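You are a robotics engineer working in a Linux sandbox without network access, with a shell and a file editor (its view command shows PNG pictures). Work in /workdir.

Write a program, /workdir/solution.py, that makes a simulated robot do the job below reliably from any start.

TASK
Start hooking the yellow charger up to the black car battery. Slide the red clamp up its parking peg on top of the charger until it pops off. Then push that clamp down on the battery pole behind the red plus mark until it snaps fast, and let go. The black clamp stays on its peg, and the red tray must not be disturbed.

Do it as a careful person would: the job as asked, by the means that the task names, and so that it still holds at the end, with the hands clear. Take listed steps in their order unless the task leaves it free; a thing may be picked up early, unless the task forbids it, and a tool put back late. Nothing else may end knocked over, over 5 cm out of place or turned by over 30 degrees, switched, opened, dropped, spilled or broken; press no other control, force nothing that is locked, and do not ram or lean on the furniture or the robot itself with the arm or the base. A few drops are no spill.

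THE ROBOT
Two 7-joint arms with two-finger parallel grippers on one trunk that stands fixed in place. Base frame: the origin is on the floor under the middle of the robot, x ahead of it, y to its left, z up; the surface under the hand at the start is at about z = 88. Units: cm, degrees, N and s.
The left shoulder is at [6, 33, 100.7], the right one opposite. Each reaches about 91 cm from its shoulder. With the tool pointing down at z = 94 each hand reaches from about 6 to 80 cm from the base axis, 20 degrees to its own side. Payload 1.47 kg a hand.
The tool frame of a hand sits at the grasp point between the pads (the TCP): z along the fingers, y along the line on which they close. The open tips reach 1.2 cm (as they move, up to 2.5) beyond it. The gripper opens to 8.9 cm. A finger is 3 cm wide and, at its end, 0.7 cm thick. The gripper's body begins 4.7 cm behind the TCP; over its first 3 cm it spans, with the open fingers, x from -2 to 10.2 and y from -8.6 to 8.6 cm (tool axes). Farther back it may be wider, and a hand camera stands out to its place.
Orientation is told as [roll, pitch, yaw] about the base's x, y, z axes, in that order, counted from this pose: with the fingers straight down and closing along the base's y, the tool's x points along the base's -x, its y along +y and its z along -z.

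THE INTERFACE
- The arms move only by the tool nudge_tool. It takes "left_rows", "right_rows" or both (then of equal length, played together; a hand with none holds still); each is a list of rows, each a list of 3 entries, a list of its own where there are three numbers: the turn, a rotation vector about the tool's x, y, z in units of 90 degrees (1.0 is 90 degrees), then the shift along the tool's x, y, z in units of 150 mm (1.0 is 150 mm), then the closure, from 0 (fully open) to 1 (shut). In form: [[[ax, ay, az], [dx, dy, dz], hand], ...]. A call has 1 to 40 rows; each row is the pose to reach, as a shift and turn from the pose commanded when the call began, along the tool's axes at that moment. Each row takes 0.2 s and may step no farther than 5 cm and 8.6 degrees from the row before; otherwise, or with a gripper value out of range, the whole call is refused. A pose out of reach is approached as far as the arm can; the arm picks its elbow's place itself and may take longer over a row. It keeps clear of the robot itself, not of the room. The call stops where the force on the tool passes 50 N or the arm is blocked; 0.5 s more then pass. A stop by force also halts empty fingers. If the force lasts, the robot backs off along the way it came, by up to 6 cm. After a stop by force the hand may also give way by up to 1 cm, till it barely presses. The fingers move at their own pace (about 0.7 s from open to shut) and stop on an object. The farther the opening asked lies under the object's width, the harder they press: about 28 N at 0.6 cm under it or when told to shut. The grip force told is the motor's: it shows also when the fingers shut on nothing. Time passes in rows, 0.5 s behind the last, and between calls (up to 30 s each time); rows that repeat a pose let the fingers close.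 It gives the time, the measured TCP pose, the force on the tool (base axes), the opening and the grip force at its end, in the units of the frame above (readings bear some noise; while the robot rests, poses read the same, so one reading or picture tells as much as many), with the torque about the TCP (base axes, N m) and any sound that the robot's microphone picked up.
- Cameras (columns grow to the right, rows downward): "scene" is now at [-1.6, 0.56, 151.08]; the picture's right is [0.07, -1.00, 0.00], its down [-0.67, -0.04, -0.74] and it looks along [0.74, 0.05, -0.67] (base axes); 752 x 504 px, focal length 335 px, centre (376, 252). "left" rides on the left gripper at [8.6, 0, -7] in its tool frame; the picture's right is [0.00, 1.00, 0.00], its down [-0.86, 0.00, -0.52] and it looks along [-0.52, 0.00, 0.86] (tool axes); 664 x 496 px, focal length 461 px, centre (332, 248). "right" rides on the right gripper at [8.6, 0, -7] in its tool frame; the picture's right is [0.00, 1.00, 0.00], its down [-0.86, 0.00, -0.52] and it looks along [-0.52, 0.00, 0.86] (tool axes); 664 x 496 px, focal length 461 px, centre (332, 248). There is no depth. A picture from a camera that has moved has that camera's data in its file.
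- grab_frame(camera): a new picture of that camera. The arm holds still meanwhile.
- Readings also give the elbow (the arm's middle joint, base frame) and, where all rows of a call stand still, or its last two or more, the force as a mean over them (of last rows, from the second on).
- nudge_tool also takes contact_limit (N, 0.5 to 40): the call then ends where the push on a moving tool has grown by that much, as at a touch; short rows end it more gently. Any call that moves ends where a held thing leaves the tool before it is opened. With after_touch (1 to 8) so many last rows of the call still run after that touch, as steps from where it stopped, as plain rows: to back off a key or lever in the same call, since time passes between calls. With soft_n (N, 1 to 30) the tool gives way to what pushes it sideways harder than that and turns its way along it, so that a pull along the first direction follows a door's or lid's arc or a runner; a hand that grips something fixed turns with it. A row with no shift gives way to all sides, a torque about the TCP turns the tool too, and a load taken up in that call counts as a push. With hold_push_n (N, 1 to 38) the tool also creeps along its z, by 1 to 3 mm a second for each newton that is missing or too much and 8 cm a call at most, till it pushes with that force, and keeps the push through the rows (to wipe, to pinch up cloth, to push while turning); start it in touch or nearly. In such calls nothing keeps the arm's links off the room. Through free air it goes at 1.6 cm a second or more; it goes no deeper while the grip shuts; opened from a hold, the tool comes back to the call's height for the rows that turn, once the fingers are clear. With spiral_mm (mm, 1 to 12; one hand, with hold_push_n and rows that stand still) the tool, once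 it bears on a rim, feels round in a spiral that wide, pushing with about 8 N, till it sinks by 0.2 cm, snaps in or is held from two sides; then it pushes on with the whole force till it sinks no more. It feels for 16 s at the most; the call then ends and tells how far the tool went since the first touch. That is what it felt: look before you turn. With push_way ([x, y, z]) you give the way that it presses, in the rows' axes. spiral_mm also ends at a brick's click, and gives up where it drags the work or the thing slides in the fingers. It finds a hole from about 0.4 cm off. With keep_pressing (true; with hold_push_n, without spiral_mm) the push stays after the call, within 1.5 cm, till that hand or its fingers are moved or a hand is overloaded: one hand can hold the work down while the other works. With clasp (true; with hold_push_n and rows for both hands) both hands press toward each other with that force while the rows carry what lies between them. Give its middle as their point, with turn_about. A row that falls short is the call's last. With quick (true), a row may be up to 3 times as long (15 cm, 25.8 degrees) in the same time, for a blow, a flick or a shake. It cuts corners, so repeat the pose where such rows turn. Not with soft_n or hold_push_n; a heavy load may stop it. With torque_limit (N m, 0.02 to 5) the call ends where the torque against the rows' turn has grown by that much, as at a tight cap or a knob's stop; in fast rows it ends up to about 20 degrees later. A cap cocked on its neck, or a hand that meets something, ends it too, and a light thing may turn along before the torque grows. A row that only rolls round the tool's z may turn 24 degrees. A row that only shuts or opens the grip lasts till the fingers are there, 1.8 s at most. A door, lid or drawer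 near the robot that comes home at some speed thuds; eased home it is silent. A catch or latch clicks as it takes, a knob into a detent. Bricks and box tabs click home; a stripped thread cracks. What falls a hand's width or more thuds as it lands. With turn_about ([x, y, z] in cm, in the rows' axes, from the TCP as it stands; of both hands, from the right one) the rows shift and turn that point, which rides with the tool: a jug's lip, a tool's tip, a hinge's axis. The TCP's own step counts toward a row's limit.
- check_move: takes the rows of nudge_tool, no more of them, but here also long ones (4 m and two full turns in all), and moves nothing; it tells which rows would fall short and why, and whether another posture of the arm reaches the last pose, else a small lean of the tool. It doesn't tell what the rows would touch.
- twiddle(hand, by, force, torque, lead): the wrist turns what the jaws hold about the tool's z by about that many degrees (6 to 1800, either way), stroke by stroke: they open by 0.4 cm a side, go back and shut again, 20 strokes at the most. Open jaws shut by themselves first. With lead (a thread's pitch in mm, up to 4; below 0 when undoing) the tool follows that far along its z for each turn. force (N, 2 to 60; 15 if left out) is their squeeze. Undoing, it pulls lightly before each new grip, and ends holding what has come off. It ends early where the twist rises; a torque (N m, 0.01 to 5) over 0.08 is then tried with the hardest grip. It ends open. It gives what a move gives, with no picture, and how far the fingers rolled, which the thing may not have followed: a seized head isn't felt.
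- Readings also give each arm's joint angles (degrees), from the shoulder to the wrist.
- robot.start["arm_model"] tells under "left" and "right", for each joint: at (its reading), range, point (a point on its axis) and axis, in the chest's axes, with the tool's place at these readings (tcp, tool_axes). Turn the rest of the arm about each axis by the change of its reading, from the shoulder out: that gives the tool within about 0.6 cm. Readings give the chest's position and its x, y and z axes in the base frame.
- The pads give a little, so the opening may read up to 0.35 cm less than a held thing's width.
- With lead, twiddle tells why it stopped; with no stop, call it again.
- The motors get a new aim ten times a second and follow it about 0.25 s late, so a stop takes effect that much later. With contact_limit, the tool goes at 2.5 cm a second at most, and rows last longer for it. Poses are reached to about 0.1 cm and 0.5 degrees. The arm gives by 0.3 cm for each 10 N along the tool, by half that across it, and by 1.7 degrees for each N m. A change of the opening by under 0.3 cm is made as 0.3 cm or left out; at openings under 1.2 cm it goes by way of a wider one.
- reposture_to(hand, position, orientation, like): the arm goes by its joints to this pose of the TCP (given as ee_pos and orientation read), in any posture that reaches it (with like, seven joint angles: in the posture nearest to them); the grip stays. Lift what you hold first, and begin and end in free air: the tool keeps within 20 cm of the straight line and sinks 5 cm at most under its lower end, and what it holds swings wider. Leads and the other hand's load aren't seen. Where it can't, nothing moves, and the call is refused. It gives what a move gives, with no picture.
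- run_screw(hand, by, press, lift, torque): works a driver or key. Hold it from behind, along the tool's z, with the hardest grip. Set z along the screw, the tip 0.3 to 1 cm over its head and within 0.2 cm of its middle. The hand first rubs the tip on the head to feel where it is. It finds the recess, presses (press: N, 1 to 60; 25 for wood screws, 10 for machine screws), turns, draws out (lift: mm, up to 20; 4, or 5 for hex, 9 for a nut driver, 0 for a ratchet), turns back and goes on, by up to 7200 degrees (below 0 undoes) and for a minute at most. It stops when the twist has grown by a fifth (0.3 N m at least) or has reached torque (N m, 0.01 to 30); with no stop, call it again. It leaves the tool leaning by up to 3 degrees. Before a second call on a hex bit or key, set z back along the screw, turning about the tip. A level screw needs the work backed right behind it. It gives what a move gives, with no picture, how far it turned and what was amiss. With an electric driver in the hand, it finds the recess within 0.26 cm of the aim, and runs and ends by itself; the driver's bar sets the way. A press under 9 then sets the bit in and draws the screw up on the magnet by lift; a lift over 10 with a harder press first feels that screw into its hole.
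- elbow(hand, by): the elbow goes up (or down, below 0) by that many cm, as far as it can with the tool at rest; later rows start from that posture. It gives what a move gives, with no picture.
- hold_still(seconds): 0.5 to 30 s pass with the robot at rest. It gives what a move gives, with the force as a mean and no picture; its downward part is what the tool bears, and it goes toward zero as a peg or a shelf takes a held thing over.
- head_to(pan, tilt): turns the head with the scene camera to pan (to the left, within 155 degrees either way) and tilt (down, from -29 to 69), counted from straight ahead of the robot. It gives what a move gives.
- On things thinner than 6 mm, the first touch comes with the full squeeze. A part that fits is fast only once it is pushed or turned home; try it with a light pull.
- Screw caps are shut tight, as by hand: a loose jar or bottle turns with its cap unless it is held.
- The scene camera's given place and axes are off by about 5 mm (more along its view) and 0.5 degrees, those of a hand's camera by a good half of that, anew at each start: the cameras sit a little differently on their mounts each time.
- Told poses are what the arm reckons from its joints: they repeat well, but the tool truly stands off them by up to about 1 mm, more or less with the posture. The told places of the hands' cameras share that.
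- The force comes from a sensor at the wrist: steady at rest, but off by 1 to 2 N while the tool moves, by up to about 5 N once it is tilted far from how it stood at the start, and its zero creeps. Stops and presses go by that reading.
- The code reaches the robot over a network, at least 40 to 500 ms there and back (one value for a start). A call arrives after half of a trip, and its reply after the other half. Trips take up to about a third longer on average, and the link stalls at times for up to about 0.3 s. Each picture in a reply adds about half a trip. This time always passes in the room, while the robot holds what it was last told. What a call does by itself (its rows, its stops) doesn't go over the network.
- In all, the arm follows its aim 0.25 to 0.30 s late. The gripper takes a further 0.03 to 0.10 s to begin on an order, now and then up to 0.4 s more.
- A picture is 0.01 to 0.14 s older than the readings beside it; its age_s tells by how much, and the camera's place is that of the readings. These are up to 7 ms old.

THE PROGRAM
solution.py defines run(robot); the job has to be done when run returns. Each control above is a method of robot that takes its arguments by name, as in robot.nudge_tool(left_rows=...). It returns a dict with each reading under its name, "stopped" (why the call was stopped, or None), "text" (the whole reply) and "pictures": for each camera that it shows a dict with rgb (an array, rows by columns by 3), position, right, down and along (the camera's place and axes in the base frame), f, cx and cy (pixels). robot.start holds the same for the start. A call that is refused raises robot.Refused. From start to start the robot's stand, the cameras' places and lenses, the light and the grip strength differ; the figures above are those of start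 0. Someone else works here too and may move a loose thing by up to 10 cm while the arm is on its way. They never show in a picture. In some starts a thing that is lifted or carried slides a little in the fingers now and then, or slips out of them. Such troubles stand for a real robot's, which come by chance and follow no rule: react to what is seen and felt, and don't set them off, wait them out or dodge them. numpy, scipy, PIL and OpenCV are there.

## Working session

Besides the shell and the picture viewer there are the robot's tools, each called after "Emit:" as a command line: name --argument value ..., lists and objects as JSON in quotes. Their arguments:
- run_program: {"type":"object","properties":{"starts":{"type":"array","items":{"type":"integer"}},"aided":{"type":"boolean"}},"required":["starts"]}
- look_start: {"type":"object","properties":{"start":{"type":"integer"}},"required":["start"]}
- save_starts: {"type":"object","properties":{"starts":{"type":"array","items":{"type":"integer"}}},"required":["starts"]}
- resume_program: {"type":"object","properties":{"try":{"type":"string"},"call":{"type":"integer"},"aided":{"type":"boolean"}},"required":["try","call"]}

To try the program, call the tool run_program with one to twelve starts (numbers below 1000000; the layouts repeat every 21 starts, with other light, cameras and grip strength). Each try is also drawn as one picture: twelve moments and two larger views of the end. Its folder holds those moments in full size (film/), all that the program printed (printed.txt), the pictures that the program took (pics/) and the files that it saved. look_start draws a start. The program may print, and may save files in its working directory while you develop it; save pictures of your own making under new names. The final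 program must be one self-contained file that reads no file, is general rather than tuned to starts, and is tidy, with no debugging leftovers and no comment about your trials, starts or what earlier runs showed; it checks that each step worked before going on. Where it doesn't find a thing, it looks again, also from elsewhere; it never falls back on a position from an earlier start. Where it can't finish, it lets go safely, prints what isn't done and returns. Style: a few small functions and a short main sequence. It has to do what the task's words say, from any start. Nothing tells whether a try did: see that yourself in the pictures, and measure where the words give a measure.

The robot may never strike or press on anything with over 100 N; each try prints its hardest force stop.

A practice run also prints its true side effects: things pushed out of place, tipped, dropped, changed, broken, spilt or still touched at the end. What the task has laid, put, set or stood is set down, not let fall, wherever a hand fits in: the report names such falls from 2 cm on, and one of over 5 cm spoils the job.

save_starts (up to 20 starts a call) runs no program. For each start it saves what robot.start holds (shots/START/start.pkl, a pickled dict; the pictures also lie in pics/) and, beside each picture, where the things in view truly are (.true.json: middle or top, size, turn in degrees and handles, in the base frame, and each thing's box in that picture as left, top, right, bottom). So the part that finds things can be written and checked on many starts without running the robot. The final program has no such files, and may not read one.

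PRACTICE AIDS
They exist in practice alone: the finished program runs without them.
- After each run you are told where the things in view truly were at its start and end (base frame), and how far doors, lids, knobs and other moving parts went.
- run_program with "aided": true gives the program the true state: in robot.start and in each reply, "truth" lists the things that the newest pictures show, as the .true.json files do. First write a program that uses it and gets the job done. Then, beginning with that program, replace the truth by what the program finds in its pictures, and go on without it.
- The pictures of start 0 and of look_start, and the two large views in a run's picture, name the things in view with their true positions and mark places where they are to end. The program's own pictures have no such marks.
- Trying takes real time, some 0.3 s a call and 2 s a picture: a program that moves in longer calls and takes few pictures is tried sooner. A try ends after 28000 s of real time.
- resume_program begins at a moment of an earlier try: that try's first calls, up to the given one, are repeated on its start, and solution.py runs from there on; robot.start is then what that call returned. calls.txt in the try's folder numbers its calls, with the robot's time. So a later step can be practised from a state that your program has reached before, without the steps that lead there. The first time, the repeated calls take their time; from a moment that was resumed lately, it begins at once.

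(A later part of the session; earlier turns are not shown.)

View /workdir/runs/048_start97/film.png

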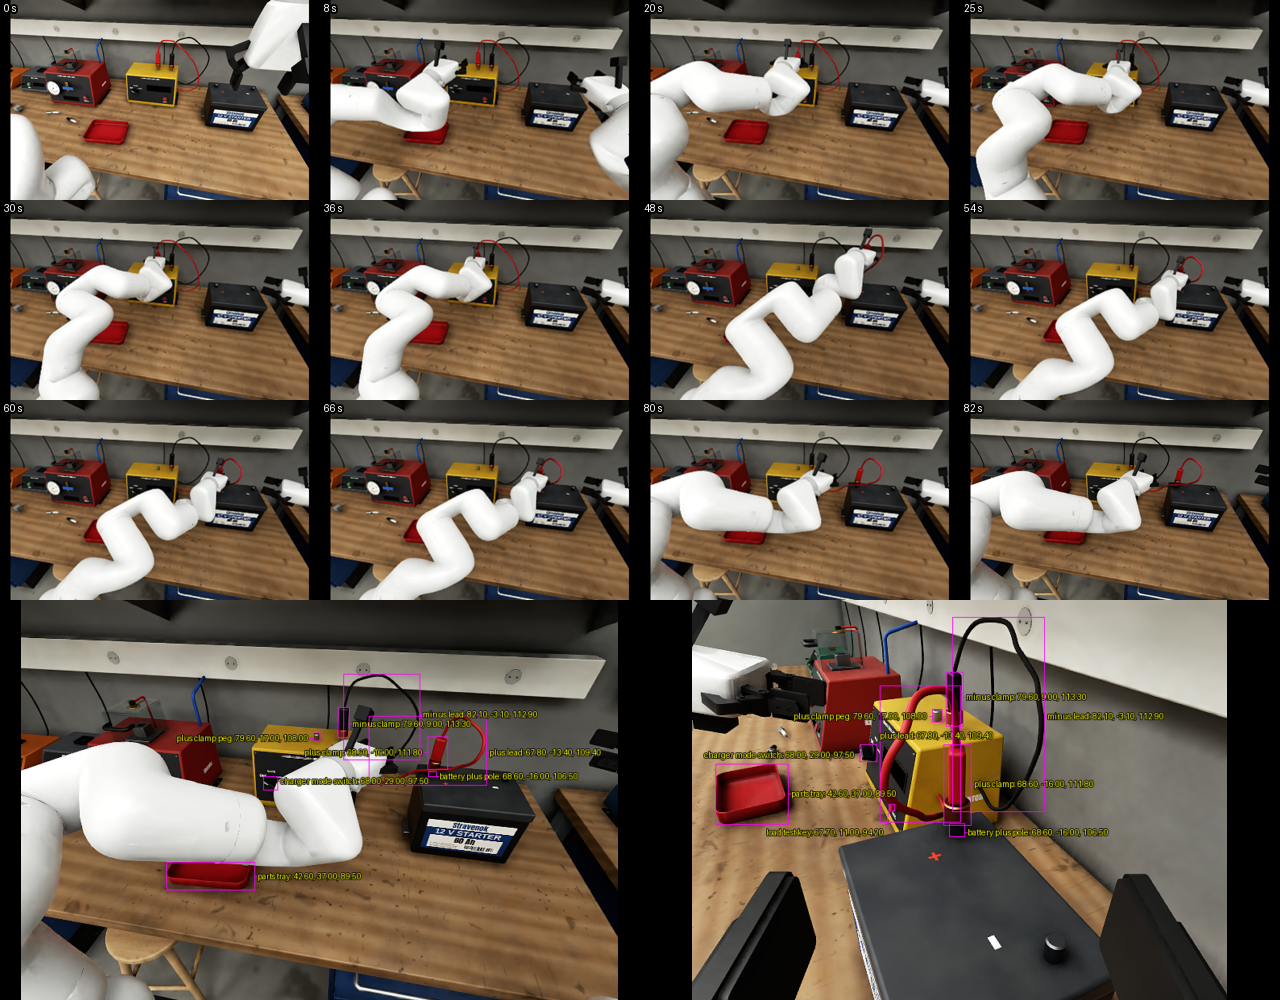

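```bash
cd /workdir && for d in runs/046_* runs/047_* runs/048_*; do echo "$d $(md5sum < $d/solution.py | cut -c1-8) $(wc -l < $d/calls.txt) $(cat $d/printed.txt | tr '\n' ' ')"; done; cat runs/048_start97/calls.txt | cut -c1-220
```

```text
runs/046_start74 15d10dab 43 The red clamp is fast on the plus pole. 
runs/046_start75 15d10dab 44 The red clamp is fast on the plus pole. 
runs/046_start76 15d10dab 43 The red clamp is fast on the plus pole. 
runs/046_start77 15d10dab 46 The red clamp is fast on the plus pole. 
runs/046_start78 15d10dab 47 The red clamp is fast on the plus pole. 
runs/046_start79 15d10dab 45 The red clamp is fast on the plus pole. 
runs/046_start80 15d10dab 49 The red clamp is fast on the plus pole. 
runs/046_start81 15d10dab 49 The red clamp is fast on the plus pole. 
runs/046_start82 15d10dab 43 The red clamp is fast on the plus pole. 
runs/046_start83 15d10dab 46 The red clamp is fast on the plus pole. 
runs/046_start84 15d10dab 46 The red clamp is fast on the plus pole. 
runs/046_start85 15d10dab 47 The red clamp is fast on the plus pole. 
runs/047_start1003 15d10dab 48 The red clamp is fast on the plus pole. 
runs/047_start123456 15d10dab 46 The red clamp is fast on the plus pole. 
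runs/047_start20517 15d10dab 43 The red clamp is fast on the plus pole. 
runs/047_start250001 15d10dab 46 The red clamp is fast on the plus pole. 
runs/047_start33390 15d10dab 46 The red clamp is fast on the plus pole. 
runs/047_start391842 15d10dab 48 The red clamp is fast on the plus pole. 
runs/047_start48211 15d10dab 43 The red clamp is fast on the plus pole. 
runs/047_start500500 15d10dab 44 The red clamp is fast on the plus pole. 
runs/047_start674309 15d10dab 48 The red clamp is fast on the plus pole. 
runs/047_start77777 15d10dab 43 The red clamp is fast on the plus pole. 
runs/047_start812345 15d10dab 43 The red clamp is fast on the plus pole. 
runs/047_start999983 15d10dab 46 The red clamp is fast on the plus pole. 
runs/048_start86 15d10dab 45 The red clamp is fast on the plus pole. 
runs/048_start87 15d10dab 43 The red clamp is fast on the plus pole. 
runs/048_start88 15d10dab 49 The red clamp is fast on the plus pole. 
runs/048_start89 15d10dab 43 The red clamp is fast on the plus pole. 
runs/048_start90 15d10dab 44 The red clamp is fast on the plus pole. 
runs/048_start91 15d10dab 46 The red clamp is fast on the plus pole. 
runs/048_start92 15d10dab 43 The red clamp is fast on the plus pole. 
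runs/048_start93 15d10dab 43 The red clamp is fast on the plus pole. 
runs/048_start94 15d10dab 44 The red clamp is fast on the plus pole. 
runs/048_start95 15d10dab 48 The red clamp is fast on the plus pole. 
runs/048_start96 15d10dab 45 The red clamp is fast on the plus pole. 
runs/048_start97 15d10dab 45 The red clamp is fast on the plus pole. 
1 3.3 s reposture_to
2 3.3 s grab_frame
3 8.2 s reposture_to
4 8.3 s grab_frame
5 10.4 s reposture_to
6 10.5 s grab_frame
7 12.5 s nudge_tool
8 12.6 s grab_frame
9 14.4 s nudge_tool
10 14.5 s grab_frame
11 17.7 s nudge_tool
12 17.7 s grab_frame
13 20.1 s reposture_to
14 22.5 s nudge_tool
15 22.5 s grab_frame
16 24.4 s nudge_tool
17 24.5 s grab_frame
18 25.3 s grab_frame
19 26.7 s nudge_tool
20 30.3 s nudge_tool
21 31.3 s nudge_tool
22 36.1 s nudge_tool
23 41.0 s nudge_tool
24 42.8 s nudge_tool
25 47.9 s nudge_tool
26 49.7 s nudge_tool
27 49.8 s grab_frame
28 52.4 s nudge_tool
29 54.0 s nudge_tool
30 56.5 s nudge_tool
31 57.7 s nudge_tool
32 58.9 s nudge_tool
33 60.0 s nudge_tool
34 61.2 s nudge_tool
35 62.4 s nudge_tool
36 63.8 s nudge_tool
37 65.0 s nudge_tool
38 66.0 s nudge_tool
39 67.0 s nudge_tool
40 69.0 s nudge_tool
41 71.3 s nudge_tool
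42 74.3 s nudge_tool
43 80.1 s nudge_tool
44 80.2 s grab_frame
45 82.2 s nudge_tool
```

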